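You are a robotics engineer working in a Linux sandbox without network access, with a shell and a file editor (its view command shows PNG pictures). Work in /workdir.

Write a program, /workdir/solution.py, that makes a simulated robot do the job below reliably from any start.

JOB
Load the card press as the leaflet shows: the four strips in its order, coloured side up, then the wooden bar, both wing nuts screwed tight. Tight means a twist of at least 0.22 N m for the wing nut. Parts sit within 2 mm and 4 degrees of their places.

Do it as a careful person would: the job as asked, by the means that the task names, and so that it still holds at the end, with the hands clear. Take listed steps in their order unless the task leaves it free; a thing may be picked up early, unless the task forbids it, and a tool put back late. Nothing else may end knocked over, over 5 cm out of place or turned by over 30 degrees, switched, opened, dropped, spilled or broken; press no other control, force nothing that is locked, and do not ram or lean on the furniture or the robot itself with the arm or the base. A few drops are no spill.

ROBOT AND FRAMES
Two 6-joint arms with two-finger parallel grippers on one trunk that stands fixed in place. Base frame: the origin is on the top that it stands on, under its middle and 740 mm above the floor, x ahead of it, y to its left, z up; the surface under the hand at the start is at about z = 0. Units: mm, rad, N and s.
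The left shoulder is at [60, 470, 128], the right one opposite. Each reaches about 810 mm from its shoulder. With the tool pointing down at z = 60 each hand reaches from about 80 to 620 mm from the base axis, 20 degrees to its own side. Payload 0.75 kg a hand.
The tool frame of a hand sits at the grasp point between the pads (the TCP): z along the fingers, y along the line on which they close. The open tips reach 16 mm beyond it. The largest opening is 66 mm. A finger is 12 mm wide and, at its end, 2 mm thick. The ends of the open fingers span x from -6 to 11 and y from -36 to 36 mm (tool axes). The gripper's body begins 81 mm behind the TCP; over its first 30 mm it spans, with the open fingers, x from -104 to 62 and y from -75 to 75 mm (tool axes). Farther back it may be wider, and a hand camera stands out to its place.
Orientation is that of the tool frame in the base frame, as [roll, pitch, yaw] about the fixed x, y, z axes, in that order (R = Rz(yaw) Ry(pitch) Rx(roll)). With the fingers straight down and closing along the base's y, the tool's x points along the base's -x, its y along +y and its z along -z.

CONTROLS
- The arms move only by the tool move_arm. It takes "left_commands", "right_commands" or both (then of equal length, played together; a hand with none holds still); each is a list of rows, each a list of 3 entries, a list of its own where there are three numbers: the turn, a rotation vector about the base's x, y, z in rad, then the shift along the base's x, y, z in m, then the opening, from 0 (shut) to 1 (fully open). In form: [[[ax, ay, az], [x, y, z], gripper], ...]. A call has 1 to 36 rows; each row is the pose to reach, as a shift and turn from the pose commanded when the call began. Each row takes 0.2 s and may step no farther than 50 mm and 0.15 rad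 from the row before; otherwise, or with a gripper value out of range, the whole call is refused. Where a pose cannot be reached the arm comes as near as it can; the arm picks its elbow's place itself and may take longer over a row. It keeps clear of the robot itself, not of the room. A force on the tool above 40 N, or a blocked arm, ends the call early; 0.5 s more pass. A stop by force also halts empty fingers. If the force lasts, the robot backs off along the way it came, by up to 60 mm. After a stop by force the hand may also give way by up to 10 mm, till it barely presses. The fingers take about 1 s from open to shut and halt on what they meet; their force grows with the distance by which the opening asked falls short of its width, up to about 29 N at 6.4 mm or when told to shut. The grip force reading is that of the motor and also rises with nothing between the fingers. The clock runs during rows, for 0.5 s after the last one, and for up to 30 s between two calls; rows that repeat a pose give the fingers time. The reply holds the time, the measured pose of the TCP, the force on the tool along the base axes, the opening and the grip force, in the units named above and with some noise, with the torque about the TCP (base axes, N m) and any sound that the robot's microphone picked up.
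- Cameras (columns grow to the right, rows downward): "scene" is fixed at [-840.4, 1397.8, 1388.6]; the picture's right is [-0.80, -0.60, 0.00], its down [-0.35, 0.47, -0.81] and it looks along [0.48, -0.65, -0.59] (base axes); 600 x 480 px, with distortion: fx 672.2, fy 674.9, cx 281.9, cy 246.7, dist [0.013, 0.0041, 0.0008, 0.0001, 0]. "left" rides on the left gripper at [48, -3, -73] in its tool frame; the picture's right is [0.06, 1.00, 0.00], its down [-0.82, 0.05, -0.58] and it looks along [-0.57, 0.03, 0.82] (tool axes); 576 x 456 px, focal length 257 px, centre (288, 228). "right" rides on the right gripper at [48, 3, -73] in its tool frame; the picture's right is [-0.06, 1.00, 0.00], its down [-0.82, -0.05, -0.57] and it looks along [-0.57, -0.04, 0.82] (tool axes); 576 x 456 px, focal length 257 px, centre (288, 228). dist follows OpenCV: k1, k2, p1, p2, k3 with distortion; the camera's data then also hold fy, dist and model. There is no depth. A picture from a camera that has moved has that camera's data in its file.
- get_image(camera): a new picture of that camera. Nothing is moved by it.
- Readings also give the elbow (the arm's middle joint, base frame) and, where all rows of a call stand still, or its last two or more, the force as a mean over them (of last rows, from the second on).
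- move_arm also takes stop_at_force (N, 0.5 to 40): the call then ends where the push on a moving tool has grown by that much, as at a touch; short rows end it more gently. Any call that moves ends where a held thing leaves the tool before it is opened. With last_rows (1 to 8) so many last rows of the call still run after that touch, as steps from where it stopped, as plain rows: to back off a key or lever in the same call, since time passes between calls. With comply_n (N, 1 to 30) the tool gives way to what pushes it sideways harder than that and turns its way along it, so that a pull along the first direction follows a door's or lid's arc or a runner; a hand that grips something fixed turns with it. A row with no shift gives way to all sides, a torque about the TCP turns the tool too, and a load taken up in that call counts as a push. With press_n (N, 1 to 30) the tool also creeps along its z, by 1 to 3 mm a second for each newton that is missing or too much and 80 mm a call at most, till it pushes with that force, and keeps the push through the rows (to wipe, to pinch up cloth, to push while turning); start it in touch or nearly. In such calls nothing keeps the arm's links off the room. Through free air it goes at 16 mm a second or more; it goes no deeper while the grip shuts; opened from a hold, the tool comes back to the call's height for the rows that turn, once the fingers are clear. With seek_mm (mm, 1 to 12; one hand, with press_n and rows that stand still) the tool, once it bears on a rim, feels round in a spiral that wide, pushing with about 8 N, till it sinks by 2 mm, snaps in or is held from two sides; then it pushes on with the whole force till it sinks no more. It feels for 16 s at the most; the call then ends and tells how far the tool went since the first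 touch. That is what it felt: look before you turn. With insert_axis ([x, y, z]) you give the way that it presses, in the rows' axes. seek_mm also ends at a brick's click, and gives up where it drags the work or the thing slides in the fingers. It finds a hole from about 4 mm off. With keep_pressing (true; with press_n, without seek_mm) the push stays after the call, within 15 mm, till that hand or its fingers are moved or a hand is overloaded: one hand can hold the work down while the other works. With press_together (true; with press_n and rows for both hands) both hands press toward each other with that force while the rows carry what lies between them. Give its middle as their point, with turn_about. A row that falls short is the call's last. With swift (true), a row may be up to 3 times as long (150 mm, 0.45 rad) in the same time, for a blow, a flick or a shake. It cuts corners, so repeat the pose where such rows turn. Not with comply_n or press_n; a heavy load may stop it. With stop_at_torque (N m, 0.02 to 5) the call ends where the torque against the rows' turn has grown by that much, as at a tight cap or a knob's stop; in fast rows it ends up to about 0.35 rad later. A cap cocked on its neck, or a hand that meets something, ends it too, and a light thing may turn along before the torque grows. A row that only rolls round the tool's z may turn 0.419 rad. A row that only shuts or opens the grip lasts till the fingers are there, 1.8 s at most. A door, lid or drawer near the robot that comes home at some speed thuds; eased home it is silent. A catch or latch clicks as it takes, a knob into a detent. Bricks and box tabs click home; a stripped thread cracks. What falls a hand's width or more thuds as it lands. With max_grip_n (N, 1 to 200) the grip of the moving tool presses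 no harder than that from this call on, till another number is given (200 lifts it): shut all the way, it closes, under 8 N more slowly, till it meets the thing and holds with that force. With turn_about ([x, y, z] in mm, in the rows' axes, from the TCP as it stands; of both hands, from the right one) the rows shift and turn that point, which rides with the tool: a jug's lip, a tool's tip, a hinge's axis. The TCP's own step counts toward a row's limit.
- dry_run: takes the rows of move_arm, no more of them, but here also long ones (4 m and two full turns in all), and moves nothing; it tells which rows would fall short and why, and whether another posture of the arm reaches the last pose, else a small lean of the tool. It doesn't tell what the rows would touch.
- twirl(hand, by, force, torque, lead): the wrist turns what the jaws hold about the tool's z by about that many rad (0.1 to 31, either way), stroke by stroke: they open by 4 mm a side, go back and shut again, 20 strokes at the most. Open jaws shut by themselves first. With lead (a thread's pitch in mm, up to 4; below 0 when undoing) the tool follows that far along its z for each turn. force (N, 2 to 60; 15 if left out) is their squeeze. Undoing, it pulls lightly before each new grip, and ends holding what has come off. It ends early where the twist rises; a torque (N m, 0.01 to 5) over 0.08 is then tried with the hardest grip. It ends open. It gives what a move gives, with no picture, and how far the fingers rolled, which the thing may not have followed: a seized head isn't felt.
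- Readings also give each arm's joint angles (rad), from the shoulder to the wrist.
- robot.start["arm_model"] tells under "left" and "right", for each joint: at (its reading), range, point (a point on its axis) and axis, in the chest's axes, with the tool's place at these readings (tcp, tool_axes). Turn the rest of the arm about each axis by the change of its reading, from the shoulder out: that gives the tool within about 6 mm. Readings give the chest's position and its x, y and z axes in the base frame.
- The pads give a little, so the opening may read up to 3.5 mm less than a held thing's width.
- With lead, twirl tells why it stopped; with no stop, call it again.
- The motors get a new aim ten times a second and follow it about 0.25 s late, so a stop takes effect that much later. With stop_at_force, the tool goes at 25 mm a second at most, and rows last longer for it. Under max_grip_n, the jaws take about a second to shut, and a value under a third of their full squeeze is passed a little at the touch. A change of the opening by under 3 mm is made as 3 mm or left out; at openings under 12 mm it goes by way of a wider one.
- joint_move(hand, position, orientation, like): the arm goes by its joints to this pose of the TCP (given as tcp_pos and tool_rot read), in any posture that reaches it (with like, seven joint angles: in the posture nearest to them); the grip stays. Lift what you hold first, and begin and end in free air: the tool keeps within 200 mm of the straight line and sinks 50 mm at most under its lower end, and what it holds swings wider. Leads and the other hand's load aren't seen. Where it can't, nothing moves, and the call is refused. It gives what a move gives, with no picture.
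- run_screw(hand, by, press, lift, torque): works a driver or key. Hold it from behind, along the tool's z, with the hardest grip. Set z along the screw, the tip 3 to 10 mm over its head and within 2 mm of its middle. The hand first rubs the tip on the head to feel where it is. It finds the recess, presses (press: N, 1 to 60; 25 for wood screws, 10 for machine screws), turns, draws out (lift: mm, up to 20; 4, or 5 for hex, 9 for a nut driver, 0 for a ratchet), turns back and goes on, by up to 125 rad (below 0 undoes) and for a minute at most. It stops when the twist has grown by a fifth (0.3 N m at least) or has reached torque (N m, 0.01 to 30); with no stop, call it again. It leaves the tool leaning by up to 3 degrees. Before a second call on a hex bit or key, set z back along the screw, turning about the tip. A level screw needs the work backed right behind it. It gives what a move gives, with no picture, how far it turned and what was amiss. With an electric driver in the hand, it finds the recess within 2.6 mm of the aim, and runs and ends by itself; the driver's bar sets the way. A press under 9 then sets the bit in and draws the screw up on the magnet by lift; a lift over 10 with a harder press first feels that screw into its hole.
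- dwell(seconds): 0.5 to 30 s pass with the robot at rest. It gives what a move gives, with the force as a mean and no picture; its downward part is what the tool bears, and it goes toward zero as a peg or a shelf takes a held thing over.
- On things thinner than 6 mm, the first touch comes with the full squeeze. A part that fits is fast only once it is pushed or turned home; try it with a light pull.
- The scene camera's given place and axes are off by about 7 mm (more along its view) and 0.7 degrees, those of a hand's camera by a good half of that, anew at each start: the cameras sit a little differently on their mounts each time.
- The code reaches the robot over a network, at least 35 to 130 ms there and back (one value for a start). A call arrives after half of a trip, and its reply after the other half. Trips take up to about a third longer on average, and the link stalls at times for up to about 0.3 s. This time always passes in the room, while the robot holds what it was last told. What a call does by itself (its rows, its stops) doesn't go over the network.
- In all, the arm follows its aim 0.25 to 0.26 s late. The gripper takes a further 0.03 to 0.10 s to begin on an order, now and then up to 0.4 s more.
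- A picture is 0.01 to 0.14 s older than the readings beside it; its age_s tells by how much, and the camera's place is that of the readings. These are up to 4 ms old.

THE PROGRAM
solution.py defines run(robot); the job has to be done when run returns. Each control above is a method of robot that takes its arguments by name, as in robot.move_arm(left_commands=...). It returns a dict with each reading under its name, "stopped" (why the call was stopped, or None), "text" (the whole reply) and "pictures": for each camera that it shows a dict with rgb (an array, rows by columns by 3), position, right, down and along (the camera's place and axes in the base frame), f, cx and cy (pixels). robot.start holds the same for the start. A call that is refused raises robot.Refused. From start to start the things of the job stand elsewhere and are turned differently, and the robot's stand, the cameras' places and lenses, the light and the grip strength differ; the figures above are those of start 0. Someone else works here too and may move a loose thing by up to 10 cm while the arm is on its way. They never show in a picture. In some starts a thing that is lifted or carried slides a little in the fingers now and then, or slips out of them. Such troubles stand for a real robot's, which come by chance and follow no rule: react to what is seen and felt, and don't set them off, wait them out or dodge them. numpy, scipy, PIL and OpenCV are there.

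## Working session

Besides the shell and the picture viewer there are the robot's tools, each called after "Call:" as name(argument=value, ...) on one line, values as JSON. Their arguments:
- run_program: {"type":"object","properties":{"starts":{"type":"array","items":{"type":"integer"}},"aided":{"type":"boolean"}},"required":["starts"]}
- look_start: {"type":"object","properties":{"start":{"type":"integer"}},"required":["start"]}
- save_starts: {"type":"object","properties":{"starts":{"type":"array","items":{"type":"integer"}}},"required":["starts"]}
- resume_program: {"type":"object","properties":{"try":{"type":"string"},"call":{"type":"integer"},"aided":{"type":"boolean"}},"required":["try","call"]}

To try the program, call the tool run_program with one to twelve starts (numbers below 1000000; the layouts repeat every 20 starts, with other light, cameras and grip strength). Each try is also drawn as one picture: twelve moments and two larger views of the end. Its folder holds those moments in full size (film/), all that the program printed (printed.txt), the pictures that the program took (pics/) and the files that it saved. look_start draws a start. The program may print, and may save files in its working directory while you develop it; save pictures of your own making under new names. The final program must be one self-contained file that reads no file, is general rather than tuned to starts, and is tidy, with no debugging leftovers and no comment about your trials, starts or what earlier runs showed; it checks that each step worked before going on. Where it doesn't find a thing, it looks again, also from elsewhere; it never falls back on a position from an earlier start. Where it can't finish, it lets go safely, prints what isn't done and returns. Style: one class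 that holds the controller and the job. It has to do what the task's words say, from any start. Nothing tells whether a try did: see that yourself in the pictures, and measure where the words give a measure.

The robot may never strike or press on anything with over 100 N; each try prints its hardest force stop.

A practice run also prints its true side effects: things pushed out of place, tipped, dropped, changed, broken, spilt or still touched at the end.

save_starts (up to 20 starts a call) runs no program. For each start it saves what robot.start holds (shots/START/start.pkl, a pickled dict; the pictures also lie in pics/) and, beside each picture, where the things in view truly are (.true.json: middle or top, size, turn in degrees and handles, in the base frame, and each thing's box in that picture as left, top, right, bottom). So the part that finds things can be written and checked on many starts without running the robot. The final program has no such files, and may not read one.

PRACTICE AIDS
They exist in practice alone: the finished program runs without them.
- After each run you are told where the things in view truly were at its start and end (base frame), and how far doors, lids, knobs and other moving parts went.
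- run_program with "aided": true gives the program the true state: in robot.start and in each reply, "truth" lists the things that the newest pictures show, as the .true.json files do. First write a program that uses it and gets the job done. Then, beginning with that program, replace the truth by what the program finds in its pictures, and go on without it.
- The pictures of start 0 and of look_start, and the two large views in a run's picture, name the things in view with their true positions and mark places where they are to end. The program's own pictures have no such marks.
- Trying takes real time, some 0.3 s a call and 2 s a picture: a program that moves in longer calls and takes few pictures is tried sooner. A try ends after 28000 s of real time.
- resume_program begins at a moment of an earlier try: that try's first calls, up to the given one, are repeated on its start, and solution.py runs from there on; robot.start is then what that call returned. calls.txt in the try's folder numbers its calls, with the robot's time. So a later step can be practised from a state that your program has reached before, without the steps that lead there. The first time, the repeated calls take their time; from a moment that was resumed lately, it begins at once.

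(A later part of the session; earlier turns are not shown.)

View /workdir/v/a.png

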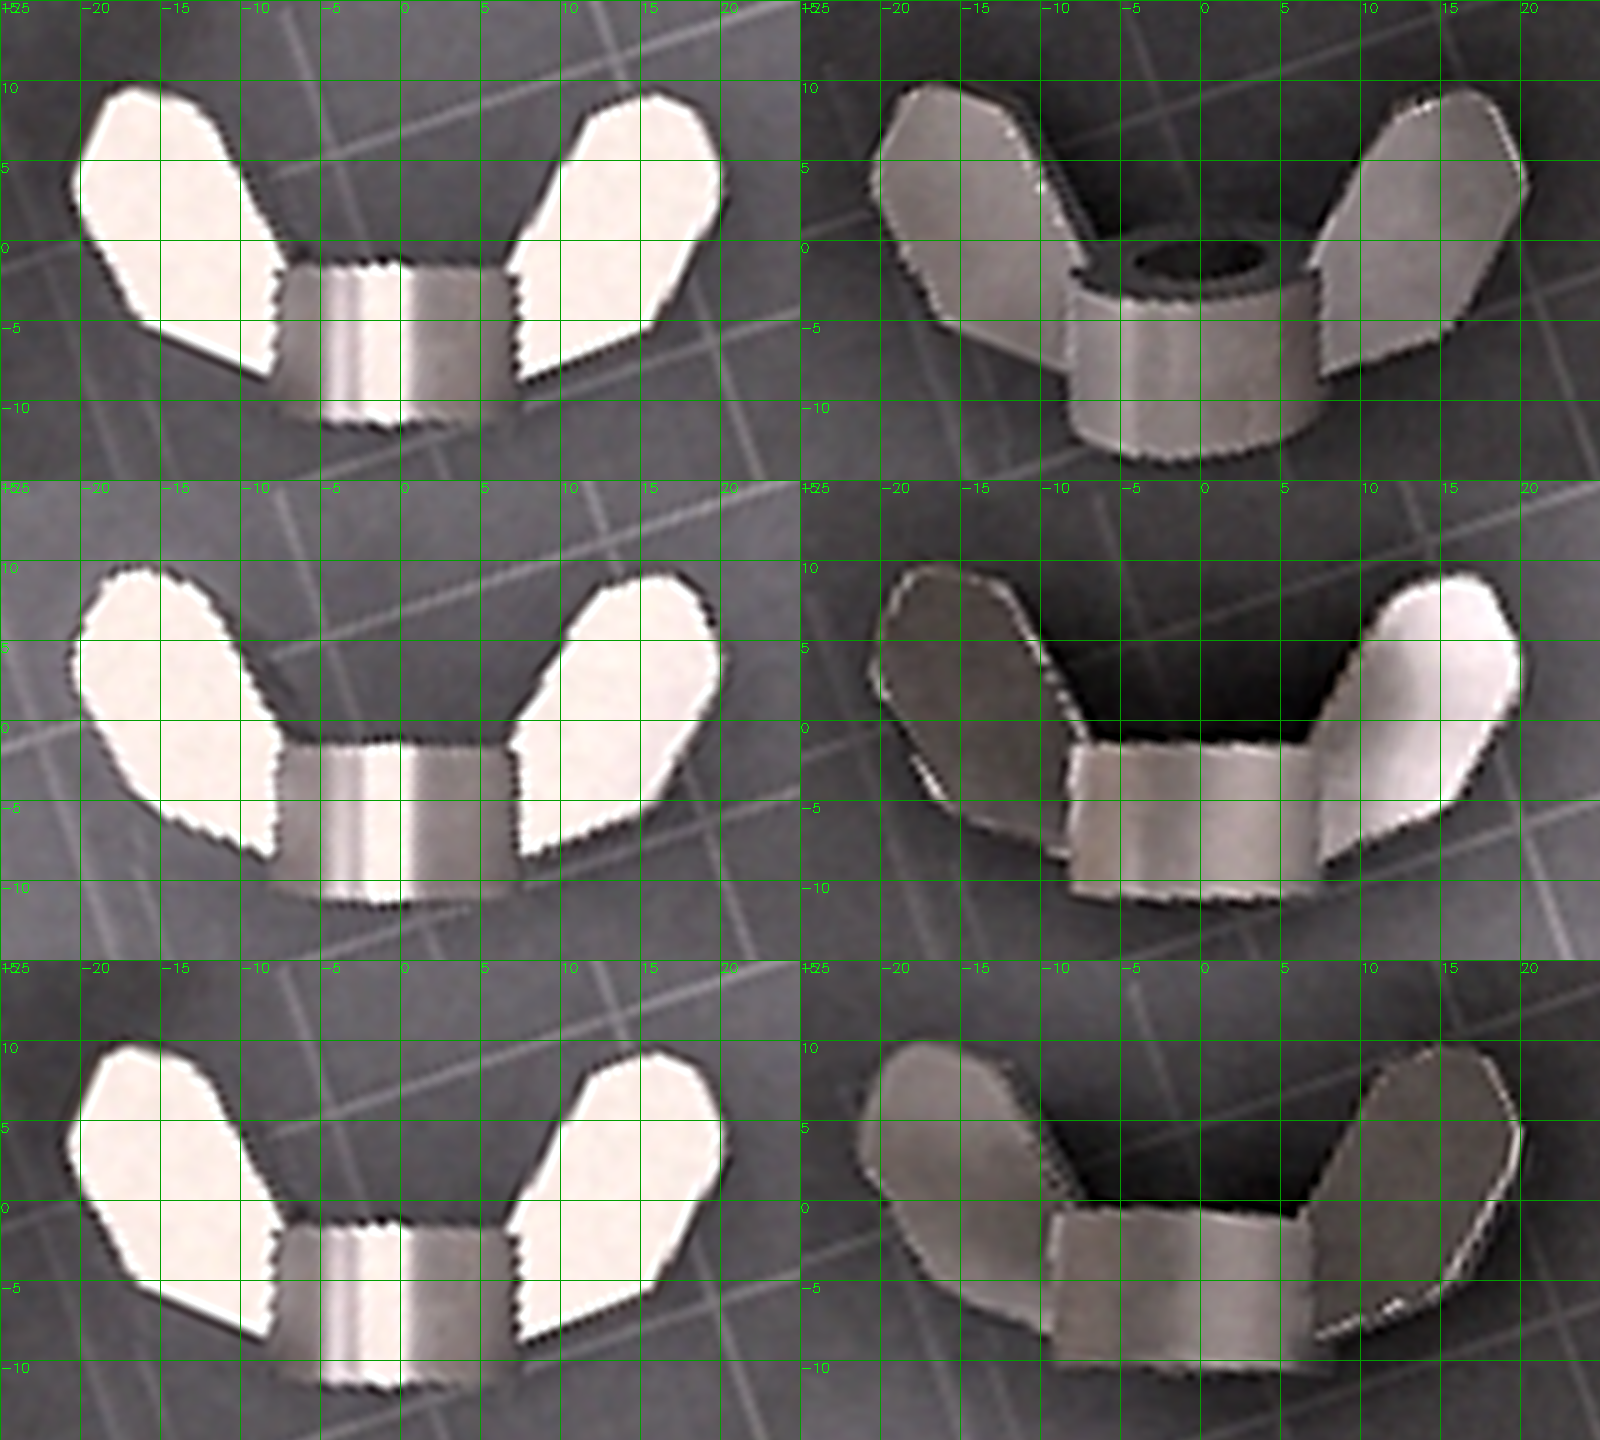

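```bash
cd /workdir; ls; cat solution.py; cat k0.py; cat g0.py; cat g3.py
```

```text
__pycache__
fit0.pkl
g0.py
g1.py
g2.py
g3.py
g4.py
g5.py
g6.py
g7.py
k0.py
k1.py
k2.py
mont.py
mont2.py
mont3.py
pics
runs
shots
solution.py
start0
tab.py
v
import sys; sys.path.insert(0,'/workdir')
import numpy as np, pickle, time, os
from scipy.spatial.transform import Rotation as Rot
from k0 import Kin,IDX

def down(yaw,pitch=0,roll=0):
    return Rot.from_euler('z',yaw).as_matrix()@np.diag([-1.,1,-1])@Rot.from_euler('YX',[pitch,roll]).as_matrix()

class J:
    def __init__(s,r):
        s.r=r; s.last=r.start; s.log=[]; s.g={'left':1.,'right':1.}
        s.K={h:Kin(r.start['arm_model'][h],np.array([0,0,128.])) for h in s.g}
        s.cmd={h:(s.pose(h)[0],down(0)) for h in s.g}
        s.qc={h:s.q(h) for h in s.g}
    def pose(s,h):
        return np.array(s.last[h+'_tcp_pos']),Rot.from_euler('xyz',s.last[h+'_tool_rot']).as_matrix()
    def q(s,h): return s.K[h].ik(*s.pose(h),np.array(s.last[h+'_joint angles'])[IDX])
    def send(s,h,poses,tag='',**kw):
        for i in range(0,len(poses),36):
            p0,R0=s.cmd[h]
            rows=[[list(Rot.from_matrix(R@R0.T).as_rotvec()),list((p-p0)/1000),s.g[h]] for p,R in poses[i:i+36]]
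            rep=s.r.move_arm(**{h+'_commands':rows},**kw); s.last=rep; s.cmd[h]=poses[i:i+36][-1]
        s.log.append((tag,h,s.cmd[h],{k:v for k,v in rep.items() if k!='pictures'}))
    def move(s,h,p,R,hold=1,tag='move'):
        K=s.K[h]; q=s.qc[h]; p=np.array(p,float)
        sg=1 if h=='left' else -1
        az=np.arctan2(p[1]-470*sg,p[0]-60); yaw=np.arctan2(-R[1,0],-R[0,0]); d=(yaw-az+np.pi)%(2*np.pi)-np.pi
        q1=K.ik(p,R,K.ik(p,R,[-sg*az,0.3,1.4,0,1.4,d*(1 if h=='left' else -1)]))
        pp,RR,_=K.fk(q1)
        if np.linalg.norm(pp-p)>0.5 or q1[2]<0.55 or abs(q1[5])>2.9 or abs(q1[3])>1.5 or not 0.3<q1[4]<2.1: print('skip',p,q1.round(2)); return False
        n=2
        while True:
            P=[K.fk(q+(q1-q)*k/n)[:2] for k in range(n+1)]
            if max(np.linalg.norm(a[0]-b[0]) for a,b in zip(P,P[1:]))<40 and max(Rot.from_matrix(a[1]@b[1].T).magnitude() for a,b in zip(P,P[1:]))<0.135: break
            n+=1
        s.send(h,P[1:]+[P[-1]]*hold,tag); s.qc[h]=q1
        print(h,'err',(s.pose(h)[0]-p).round(1),np.degrees(Rot.from_matrix(s.pose(h)[1]@R.T).as_rotvec()).round(1),s.last['stopped'])
        return True
    def pic(s,c):
        rep=s.r.get_image(camera=c); p=dict(rep['pictures'][c]); p['rgb']=np.array(p['rgb'])
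        s.log.append(('pic',c,p,{k:v for k,v in s.last.items() if k!='pictures'},rep.get('truth')))

def run(robot):
    j=J(robot); rng=np.random.default_rng(1)
    T=robot.start['truth']
    P=np.array([t for t in T if t['name']=='card press'][0]['centre'])
    j.move('right',[220,-370,250],down(0))
    for h,sg in (('left',1),('right',-1)):
        j.move(h,[P[0]-40,P[1]+sg*120,200],down(0)); j.pic(h)
        k=0
        while k<26:
            yaw=rng.uniform(-2.2,1.5)*sg; pitch=rng.choice([0,0,rng.uniform(-0.5,0.6)]); roll=rng.choice([0,0,0,rng.uniform(-0.5,0.5)])
            p=[P[0]+rng.uniform(-120,0),P[1]+sg*rng.uniform(-20,260),rng.uniform(135,170)]
            if j.move(h,p,down(yaw,pitch,roll)): j.pic(h); k+=1
        if h=='left':
            j.move(h,[P[0]+20,P[1]+60,200],down(0,-0.5)); j.pic(h)
            j.move(h,[P[0],P[1]+40,220],down(0,-0.7)); j.pic(h)
            for g in (0.6,0.3,0,1):
                j.g[h]=g; j.move(h,[P[0]-110,P[1]+80,110],down(0,0.3),hold=6); j.pic(h)
            j.move('left',[220,370,250],down(0))
    for k in range(2):
        N=[np.array(t['centre']) for t in j.log[-1][4]+T if t['name']=='wing nut' and t['centre'][1]<-100][0] if k==0 else [np.array(t['centre']) for t in j.log[-1][4]+[dict(name='wing nut',centre=N)] if t['name']=='wing nut'][0]
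        j.move('right',N+[0,0,130],down(0.8,0.5)); j.pic('right')
    for yaw,pitch in ((0.8,0.5),(0.8,0),(-0.5,0),(-0.5,0.5),(2.2,0.5),(2.2,0)):
        j.move('right',N+[0,0,38],down(yaw,pitch)); j.pic('right')
    pickle.dump((robot.start,j.log),open('log.pkl','wb'))
import pickle,numpy as np
from scipy.spatial.transform import Rotation as Rot
np.set_printoptions(suppress=True,linewidth=200)
IDX=[0,1,3,4,5,6]
class Kin:
    def __init__(s,m,chest):
        s.at=np.array(m['at'])[IDX]; s.pt=np.array(m['point'])[IDX]+chest; s.ax=np.array(m['axis'])[IDX]; s.ax/=np.linalg.norm(s.ax,axis=1)[:,None]
        s.tcp=np.array(m['tcp'])+chest; u,_,v=np.linalg.svd(np.array(m['tool_axes']).T); s.R=u@v
    def fk(s,q):
        R=np.eye(3); t=np.zeros(3); A=[];P=[]
        for i in range(6):
            A.append(R@s.ax[i]); P.append(R@s.pt[i]+t)
            r=Rot.from_rotvec(s.ax[i]*(q[i]-s.at[i])).as_matrix()
            t=t+R@(s.pt[i]-r@s.pt[i]); R=R@r
        p=R@s.tcp+t; A=np.array(A);P=np.array(P)
        return p,R@s.R,np.r_[np.cross(A,p-P).T,A.T]
    def ik(s,p,R,q):
        q=np.array(q,float)
        for _ in range(20):
            p1,R1,J=s.fk(q); e=np.r_[p-p1,Rot.from_matrix(R@R1.T).as_rotvec()]
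            W=np.array([1,1,1,200,200,200.]); Jw=J*W[:,None]
            q+=np.linalg.solve(Jw.T@Jw+25*np.eye(6),Jw.T@(e*W))
        return q
if __name__=='__main__':
    st=pickle.load(open('shots/12/start.pkl','rb')); log=pickle.load(open('runs/003_start12/log.pkl','rb'))
    K=Kin(st['arm_model']['left'],np.array([0,0,128.]))
    pc=np.array(st['left_tcp_pos']); Rc=np.diag([-1.,1,-1]); 
    Rc=Rot.from_euler('xyz',st['left_tool_rot']).as_matrix()
    for t,e in log:
        if t[0]=='move' and t[1]=='left':
            pc=pc+t[2]; Rc=Rot.from_rotvec(t[3]).as_matrix()@Rc
            q=np.array(e['left_joint angles'])[IDX]; p,R,J=K.fk(q)
            qc=K.ik(pc,Rc,q)
            tau=J.T@np.r_[np.array(e['left_wrist_force'])/1000,e['left_ft_torque']]
            print('fk',(p-e['left_tcp_pos']).round(1),'cmd-meas',(pc-e['left_tcp_pos']).round(1),'q',q,'dq',((qc-q)*1000).round(0),'tau',tau.round(2))
import pickle,cv2,numpy as np,sys,time
from scipy.spatial.transform import Rotation as Rot
from scipy import ndimage as ndi, optimize as opt
F,CX,CY=256.9,287.5,227.5
def camR(p):
    R=np.array([p['right'],p['down'],p['along']]).T
    u,_,v=np.linalg.svd(R); return u@v
def ridges(rgb,s=1.0):
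    g=np.log(rgb.astype(np.float32).mean(2)+12)
    d=lambda a,b: ndi.gaussian_filter(g,s,order=(b,a))
    gx,gy,gxx,gxy,gyy=d(1,0),d(0,1),d(2,0),d(1,1),d(0,2)
    h=np.hypot((gxx-gyy)/2,gxy); lam=(gxx+gyy)/2-h
    th=0.5*np.arctan2(2*gxy,gxx-gyy)+np.pi/2
    nx,ny=np.cos(th),np.sin(th)
    t=-(gx*nx+gy*ny)/np.minimum(lam,-1e-9)
    sm=cv2.GaussianBlur(rgb,(0,0),2).astype(np.float32)
    grey=(sm[...,0]-sm[...,2]<0.15*sm.mean(2))&(sm.max(2)-sm.min(2)<0.45*sm.max(2))&(sm.mean(2)>50)
    grey=cv2.erode(grey.astype(np.uint8),np.ones((5,5)))>0
    ok=(np.abs(t*nx)<=0.5)&(np.abs(t*ny)<=0.5)&(lam<-0.008)&grey
    v,u=np.nonzero(ok)
    th2=0.5*np.arctan2(cv2.GaussianBlur(2*gxy*h,(0,0),2),cv2.GaussianBlur((gxx-gyy)*h,(0,0),2))
    return np.c_[u+(t*nx)[ok],v+(t*ny)[ok]],np.c_[np.cos(th2[ok]),np.sin(th2[ok])],-lam[ok]
def rays(uv): return np.c_[(uv[:,0]-CX)/F,(uv[:,1]-CY)/F,np.ones(len(uv))]
def proj(R,p,X):
    c=(np.asarray(X,float)-p)@R
    return np.stack([F*c[...,0]/c[...,2]+CX,F*c[...,1]/c[...,2]+CY],-1)
def top(rgb,R,p,z,x0,x1,y0,y1,res):
    X,Y=np.meshgrid(np.arange(x1,x0,-res),np.arange(y1,y0,-res),indexing='ij')
    W=np.stack([X,Y,X*0+z],-1); uv=proj(R,p,W).astype(np.float32); uv[((W-p)@R)[...,2]<1]=-5
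    return cv2.remap(rgb,uv[...,0],uv[...,1],cv2.INTER_CUBIC)
def fit(pic,verbose=True):
    R=camR(pic); p=np.array(pic['position'],float); R0=R.copy(); p0=p.copy()
    uv,dr,w=ridges(pic['rgb']); r=rays(uv); D=np.c_[dr,0*dr[:,0]]
    W=r@R.T; k=(W[:,2]<-0.45*np.linalg.norm(W,axis=1)); X=p+W*((8-p[2])/W[:,2])[:,None]; k&=(X[:,0]<470)&(X[:,0]>160)
    uv,dr,w,r,D=uv[k],dr[k],w[k],r[k],D[k]; w=np.minimum(w,0.03)
    def ang(R):
        out=[]
        for a in (0,1):
            v=R[a]; t=v[None,:2]-r[:,:2]*v[2]; t/=np.linalg.norm(t,axis=1)[:,None]
            out.append(t[:,0]*dr[:,1]-t[:,1]*dr[:,0])
        return np.array(out)
    for sc in (0.15,0.07,0.04):
        a=ang(R); fam=np.abs(a).argmin(0); i=np.arange(len(fam))
        s=opt.least_squares(lambda x:ang(Rot.from_rotvec(x).as_matrix()@R)[fam,i],np.zeros(3),loss='arctan',f_scale=sc)
        R=Rot.from_rotvec(s.x).as_matrix()@R
    a=ang(R); fam=np.abs(a).argmin(0); k=np.abs(a).min(0)<0.12
    uv,dr,w,r,fam=uv[k],dr[k],w[k],r[k],fam[k]; i=np.arange(len(fam))
    def coord(R):
        W=r@R.T; return (W[:,:2]/-W[:,2:])[i,1-fam]
    c=coord(R); hs=np.arange(0.6,1.5,0.004)*(p[2]-8)
    sc=np.array([[abs((w*np.exp(2j*np.pi*c*h/20))[fam==f].sum())/w[fam==f].sum() for f in (0,1)] for h in hs])
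    h=hs[sc.sum(1).argmax()]
    ph=[np.angle((w*np.exp(2j*np.pi*c*h/20))[fam==f].sum())/2/np.pi*20 for f in (1,0)]
    q=np.array([-ph[0],-ph[1],h])
    def res(x):
        R2=Rot.from_rotvec(x[:3]).as_matrix()@R; c=coord(R2)*(q[2]+x[5])+(q+x[3:])[1-fam]
        return ((c+10)%20-10)*scale
    W=r@R.T; scale=F/(q[2]/-W[:,2])*(-W[:,2]/np.linalg.norm(W,axis=1))**0.5
    for fs in (3,1,0.5):
        s=opt.least_squares(res,np.zeros(6),loss='arctan',f_scale=fs,x_scale=[.01]*3+[1]*3); R=Rot.from_rotvec(s.x[:3]).as_matrix()@R; q=q+s.x[3:]
    e=res(np.zeros(6))
    if verbose: print('n',len(e),'inl',(abs(e)<1).mean().round(2),'rms',e[abs(e)<1].std().round(2),'coh',sc.max(0).round(2),'h',q[2].round(1),'nom',(p0[2]-8).round(1),'rot',np.degrees(Rot.from_matrix(R@R0.T).as_rotvec()).round(2),'phase',((q[:2]-p0[:2])%20).round(1))
    return R,q
if __name__=='__main__':
    log=pickle.load(open('runs/003_start12/log.pkl','rb'))
    pics=[e['pic'] for t,e in log if t[0]=='pic' and t[1]!='scene']
    out=[]
    for p in pics:
        t=time.time(); out.append(fit(p))
    print(time.time()-t)
    pickle.dump((pics,out),open('fit0.pkl','wb'))
import pickle,cv2,numpy as np,sys,time
from scipy.spatial.transform import Rotation as Rot
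from scipy import optimize as opt
from g0 import F,CX,CY,camR,rays,proj,top
np.set_printoptions(suppress=True,linewidth=200)
def rotv(v): return cv2.Rodrigues(np.asarray(v,float))[0]
def logr(R): return Rot.from_matrix(R).as_rotvec()
def ridges(rgb):
    g=cv2.GaussianBlur(np.log(rgb.astype(np.float32).mean(2)+12),(0,0),0.9)
    gx,gy=cv2.Sobel(g,-1,1,0,scale=1/8),cv2.Sobel(g,-1,0,1,scale=1/8)
    gxx,gxy,gyy=(cv2.Sobel(g,-1,a,b,scale=1/4) for a,b in((2,0),(1,1),(0,2)))
    h=np.hypot((gxx-gyy)/2,gxy); lam=h-(gxx+gyy)/2
    wt=np.maximum(-(gxx+gyy),0)
    c2,s2=(cv2.GaussianBlur(a*wt,(0,0),1.5) for a in((gxx-gyy)/2,gxy))
    coh=np.hypot(c2,s2)/(cv2.GaussianBlur(h*wt,(0,0),1.5)+1e-12)
    th=0.5*np.arctan2(s2,c2); nx,ny=-np.sin(th),np.cos(th)
    cur=-(gxx*nx*nx+2*gxy*nx*ny+gyy*ny*ny)
    t=(gx*nx+gy*ny)/np.maximum(cur,1e-9)
    sm=cv2.GaussianBlur(rgb,(0,0),2).astype(np.float32)
    grey=(sm[...,0]-sm[...,2]<0.22*sm.mean(2))&(sm.max(2)-sm.min(2)<0.45*sm.max(2))&(sm.mean(2)>45)
    grey=cv2.erode(grey.astype(np.uint8),np.ones((5,5)))>0
    ok=(np.abs(t)*np.maximum(abs(nx),abs(ny))<=0.5)&(cur>0.005)&grey&(coh>0.6)&(cv2.GaussianBlur(np.hypot(gx,gy),(0,0),1.5)<0.02+1.0*cur)
    ok[:3]=ok[-3:]=False; ok[:,:3]=ok[:,-3:]=False
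    n,lab,st,_=cv2.connectedComponentsWithStats(ok.astype(np.uint8),connectivity=8)
    ok&=st[lab,4]>=6
    v,u=np.nonzero(ok)
    return np.c_[u+(t*nx)[ok],v+(t*ny)[ok]],np.c_[np.cos(th[ok]),np.sin(th[ok])],cur[ok]
def grid_res(r,dr,R,p):
    W=r@R.T; s=(8-p[2])/np.minimum(W[:,2],-1e-3); X=p+W*s[:,None]
    tw=np.c_[dr,0*s]@R.T; tw=tw-W*(tw[:,2]/np.minimum(W[:,2],-1e-3))[:,None]
    fam=(abs(tw[:,0])>abs(tw[:,1])).astype(int)
    i=np.arange(len(s)); line=np.round((X[i,fam]-10)/20)*20+10
    Q=X.copy(); Q[i,fam]=line
    N=np.cross(np.eye(3)[1-fam],Q-p); nc=N@R; k=F/np.hypot(nc[:,0],nc[:,1])
    e=(nc*r).sum(1)*k
    ang=(nc[:,:2]*dr).sum(1)*k/F
    Jm=np.c_[np.cross(W,N),np.cross(np.eye(3)[1-fam],W)]*k[:,None]
    gap=20*abs(Jm[i,3+fam])
    ok=(W[:,2]<-0.25)&(X[:,0]>-162)&(X[:,0]<122)&(abs(X[:,1])<342)&(abs(ang)<0.2)&(gap>5)&~((abs(X[:,0])<52)&(abs(X[:,1])<127))
    return e,Jm,gap,ok,fam
def icp(r,dr,R,p,C):
    P0=np.linalg.inv(C); R0,p0=R,p
    for it in range(14):
        e,Jm,gap,ok,fam=grid_res(r,dr,R,p)
        s=np.sqrt(np.einsum('ij,jk,ik->i',Jm,C,Jm)*0.4**it+0.3**2)
        w=ok*(s<0.3*gap)/(1+(e/(2*s))**2)**2/s**2*0.1
        H=Jm.T@(Jm*w[:,None])+P0
        x=-np.linalg.solve(H,Jm.T@(w*e)+P0@np.r_[logr(R@R0.T),p-p0])
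        R=rotv(x[:3])@R; p=p+x[3:]
    inl=ok&(abs(e)<0.6)
    return R,p,np.linalg.inv(H),[int((inl&(fam==f)).sum()) for f in(0,1)],inl.sum()/max(ok.sum(),1)
def blind(uv,r,dr,R,p):
    W=r@R.T; X=p+W*((8-p[2])/W[:,2])[:,None]
    k=(W[:,2]<-0.4*np.linalg.norm(W,axis=1))&(X[:,0]<130)&(X[:,0]>-180); r,dr,uv=r[k],dr[k],uv[k]
    im=np.zeros((456,576),np.uint8); im[uv[:,1].round().astype(int),uv[:,0].round().astype(int)]=255
    seg=cv2.HoughLinesP(im,1,np.pi/360,22,minLineLength=35,maxLineGap=8)
    if seg is None: return R,p
    seg=seg[:,0].astype(float); A,B=rays(seg[:,:2]),rays(seg[:,2:]); N=np.cross(A,B); L=np.linalg.norm(seg[:,:2]-seg[:,2:],axis=1); N/=np.linalg.norm(N,axis=1)[:,None]
    for sc in (0.1,0.1,0.06,0.04,0.03,0.02,0.015,0.015):
        Nw=N@R.T; ax=abs(Nw[:,:2]).argmin(1); e=Nw[np.arange(len(ax)),ax]
        Jm=np.cross(Nw,np.eye(3)[ax]); w=(L/50)**2/(1+(e/sc)**2)**2
        R=rotv(-np.linalg.solve(Jm.T@(Jm*w[:,None])+0.05*np.eye(3),Jm.T@(w*e)))@R
    W=r@R.T; tw=np.c_[dr,0*dr[:,0]]@R.T; tw=tw-W*(tw[:,2]/W[:,2])[:,None]; fam=(abs(tw[:,0])>abs(tw[:,1])).astype(int)
    c=(W[:,:2]/-W[:,2:])[np.arange(len(fam)),fam]
    hs=(p[2]-8)+np.arange(-20,20,0.5)
    z=np.array([np.exp(2j*np.pi/20*hs[:,None]*c[fam==f]).sum(1) for f in(0,1)])
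    b=abs(z).sum(0).argmax(); xy=10-np.angle(z[:,b])*10/np.pi
    return R,np.r_[xy+np.round((p[:2]-xy)/20)*20,hs[b]+8]
def cov(a,d): return np.diag([np.radians(a)**2]*3+[d**2]*3)
if __name__=='__main__':
    for run in sys.argv[1:]:
        st,log=pickle.load(open(run+'/log.pkl','rb'))
        P=np.array([t for t in st['truth'] if t['name']=='card press'][0]['centre'])*[1,1,0]
        out=[]; off={'left':np.zeros(3),'right':np.zeros(3)}
        t0=time.time()
        for e in log:
            if e[0]!='pic': continue
            h,pic=e[1],e[2]; uv,dr,w=ridges(pic['rgb']); r=rays(uv)
            R0,p0=camR(pic),np.array(pic['position'])-P
            R,p=blind(uv,r,dr,R0,p0+off[h]); R,p,C,n,fr=icp(r,dr,R,p,np.linalg.inv(np.linalg.inv(cov(0.7,1.5))))
            R,p,C,n,fr=icp(r,dr,R,p,cov(0.5,1.5))
            p[:2]+=np.round((p0+off[h]-p)[:2]/20)*20
            if fr>0.7: off[h]=0.7*off[h]+0.3*(p-p0)
            if fr<0.8: print(h[0],len(r),n,'%.2f'%fr,np.degrees(logr(R@R0.T)).round(1),(p-p0).round(1),np.sqrt(np.diag(C))[3:].max().round(2),end=' |' if len(out)%2==0 else '\n')
            out.append((h,pic,e[3],R,p,C,n,fr))
        print(time.time()-t0)
        pickle.dump((st,P,out),open(run+'/fit.pkl','wb'))
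```

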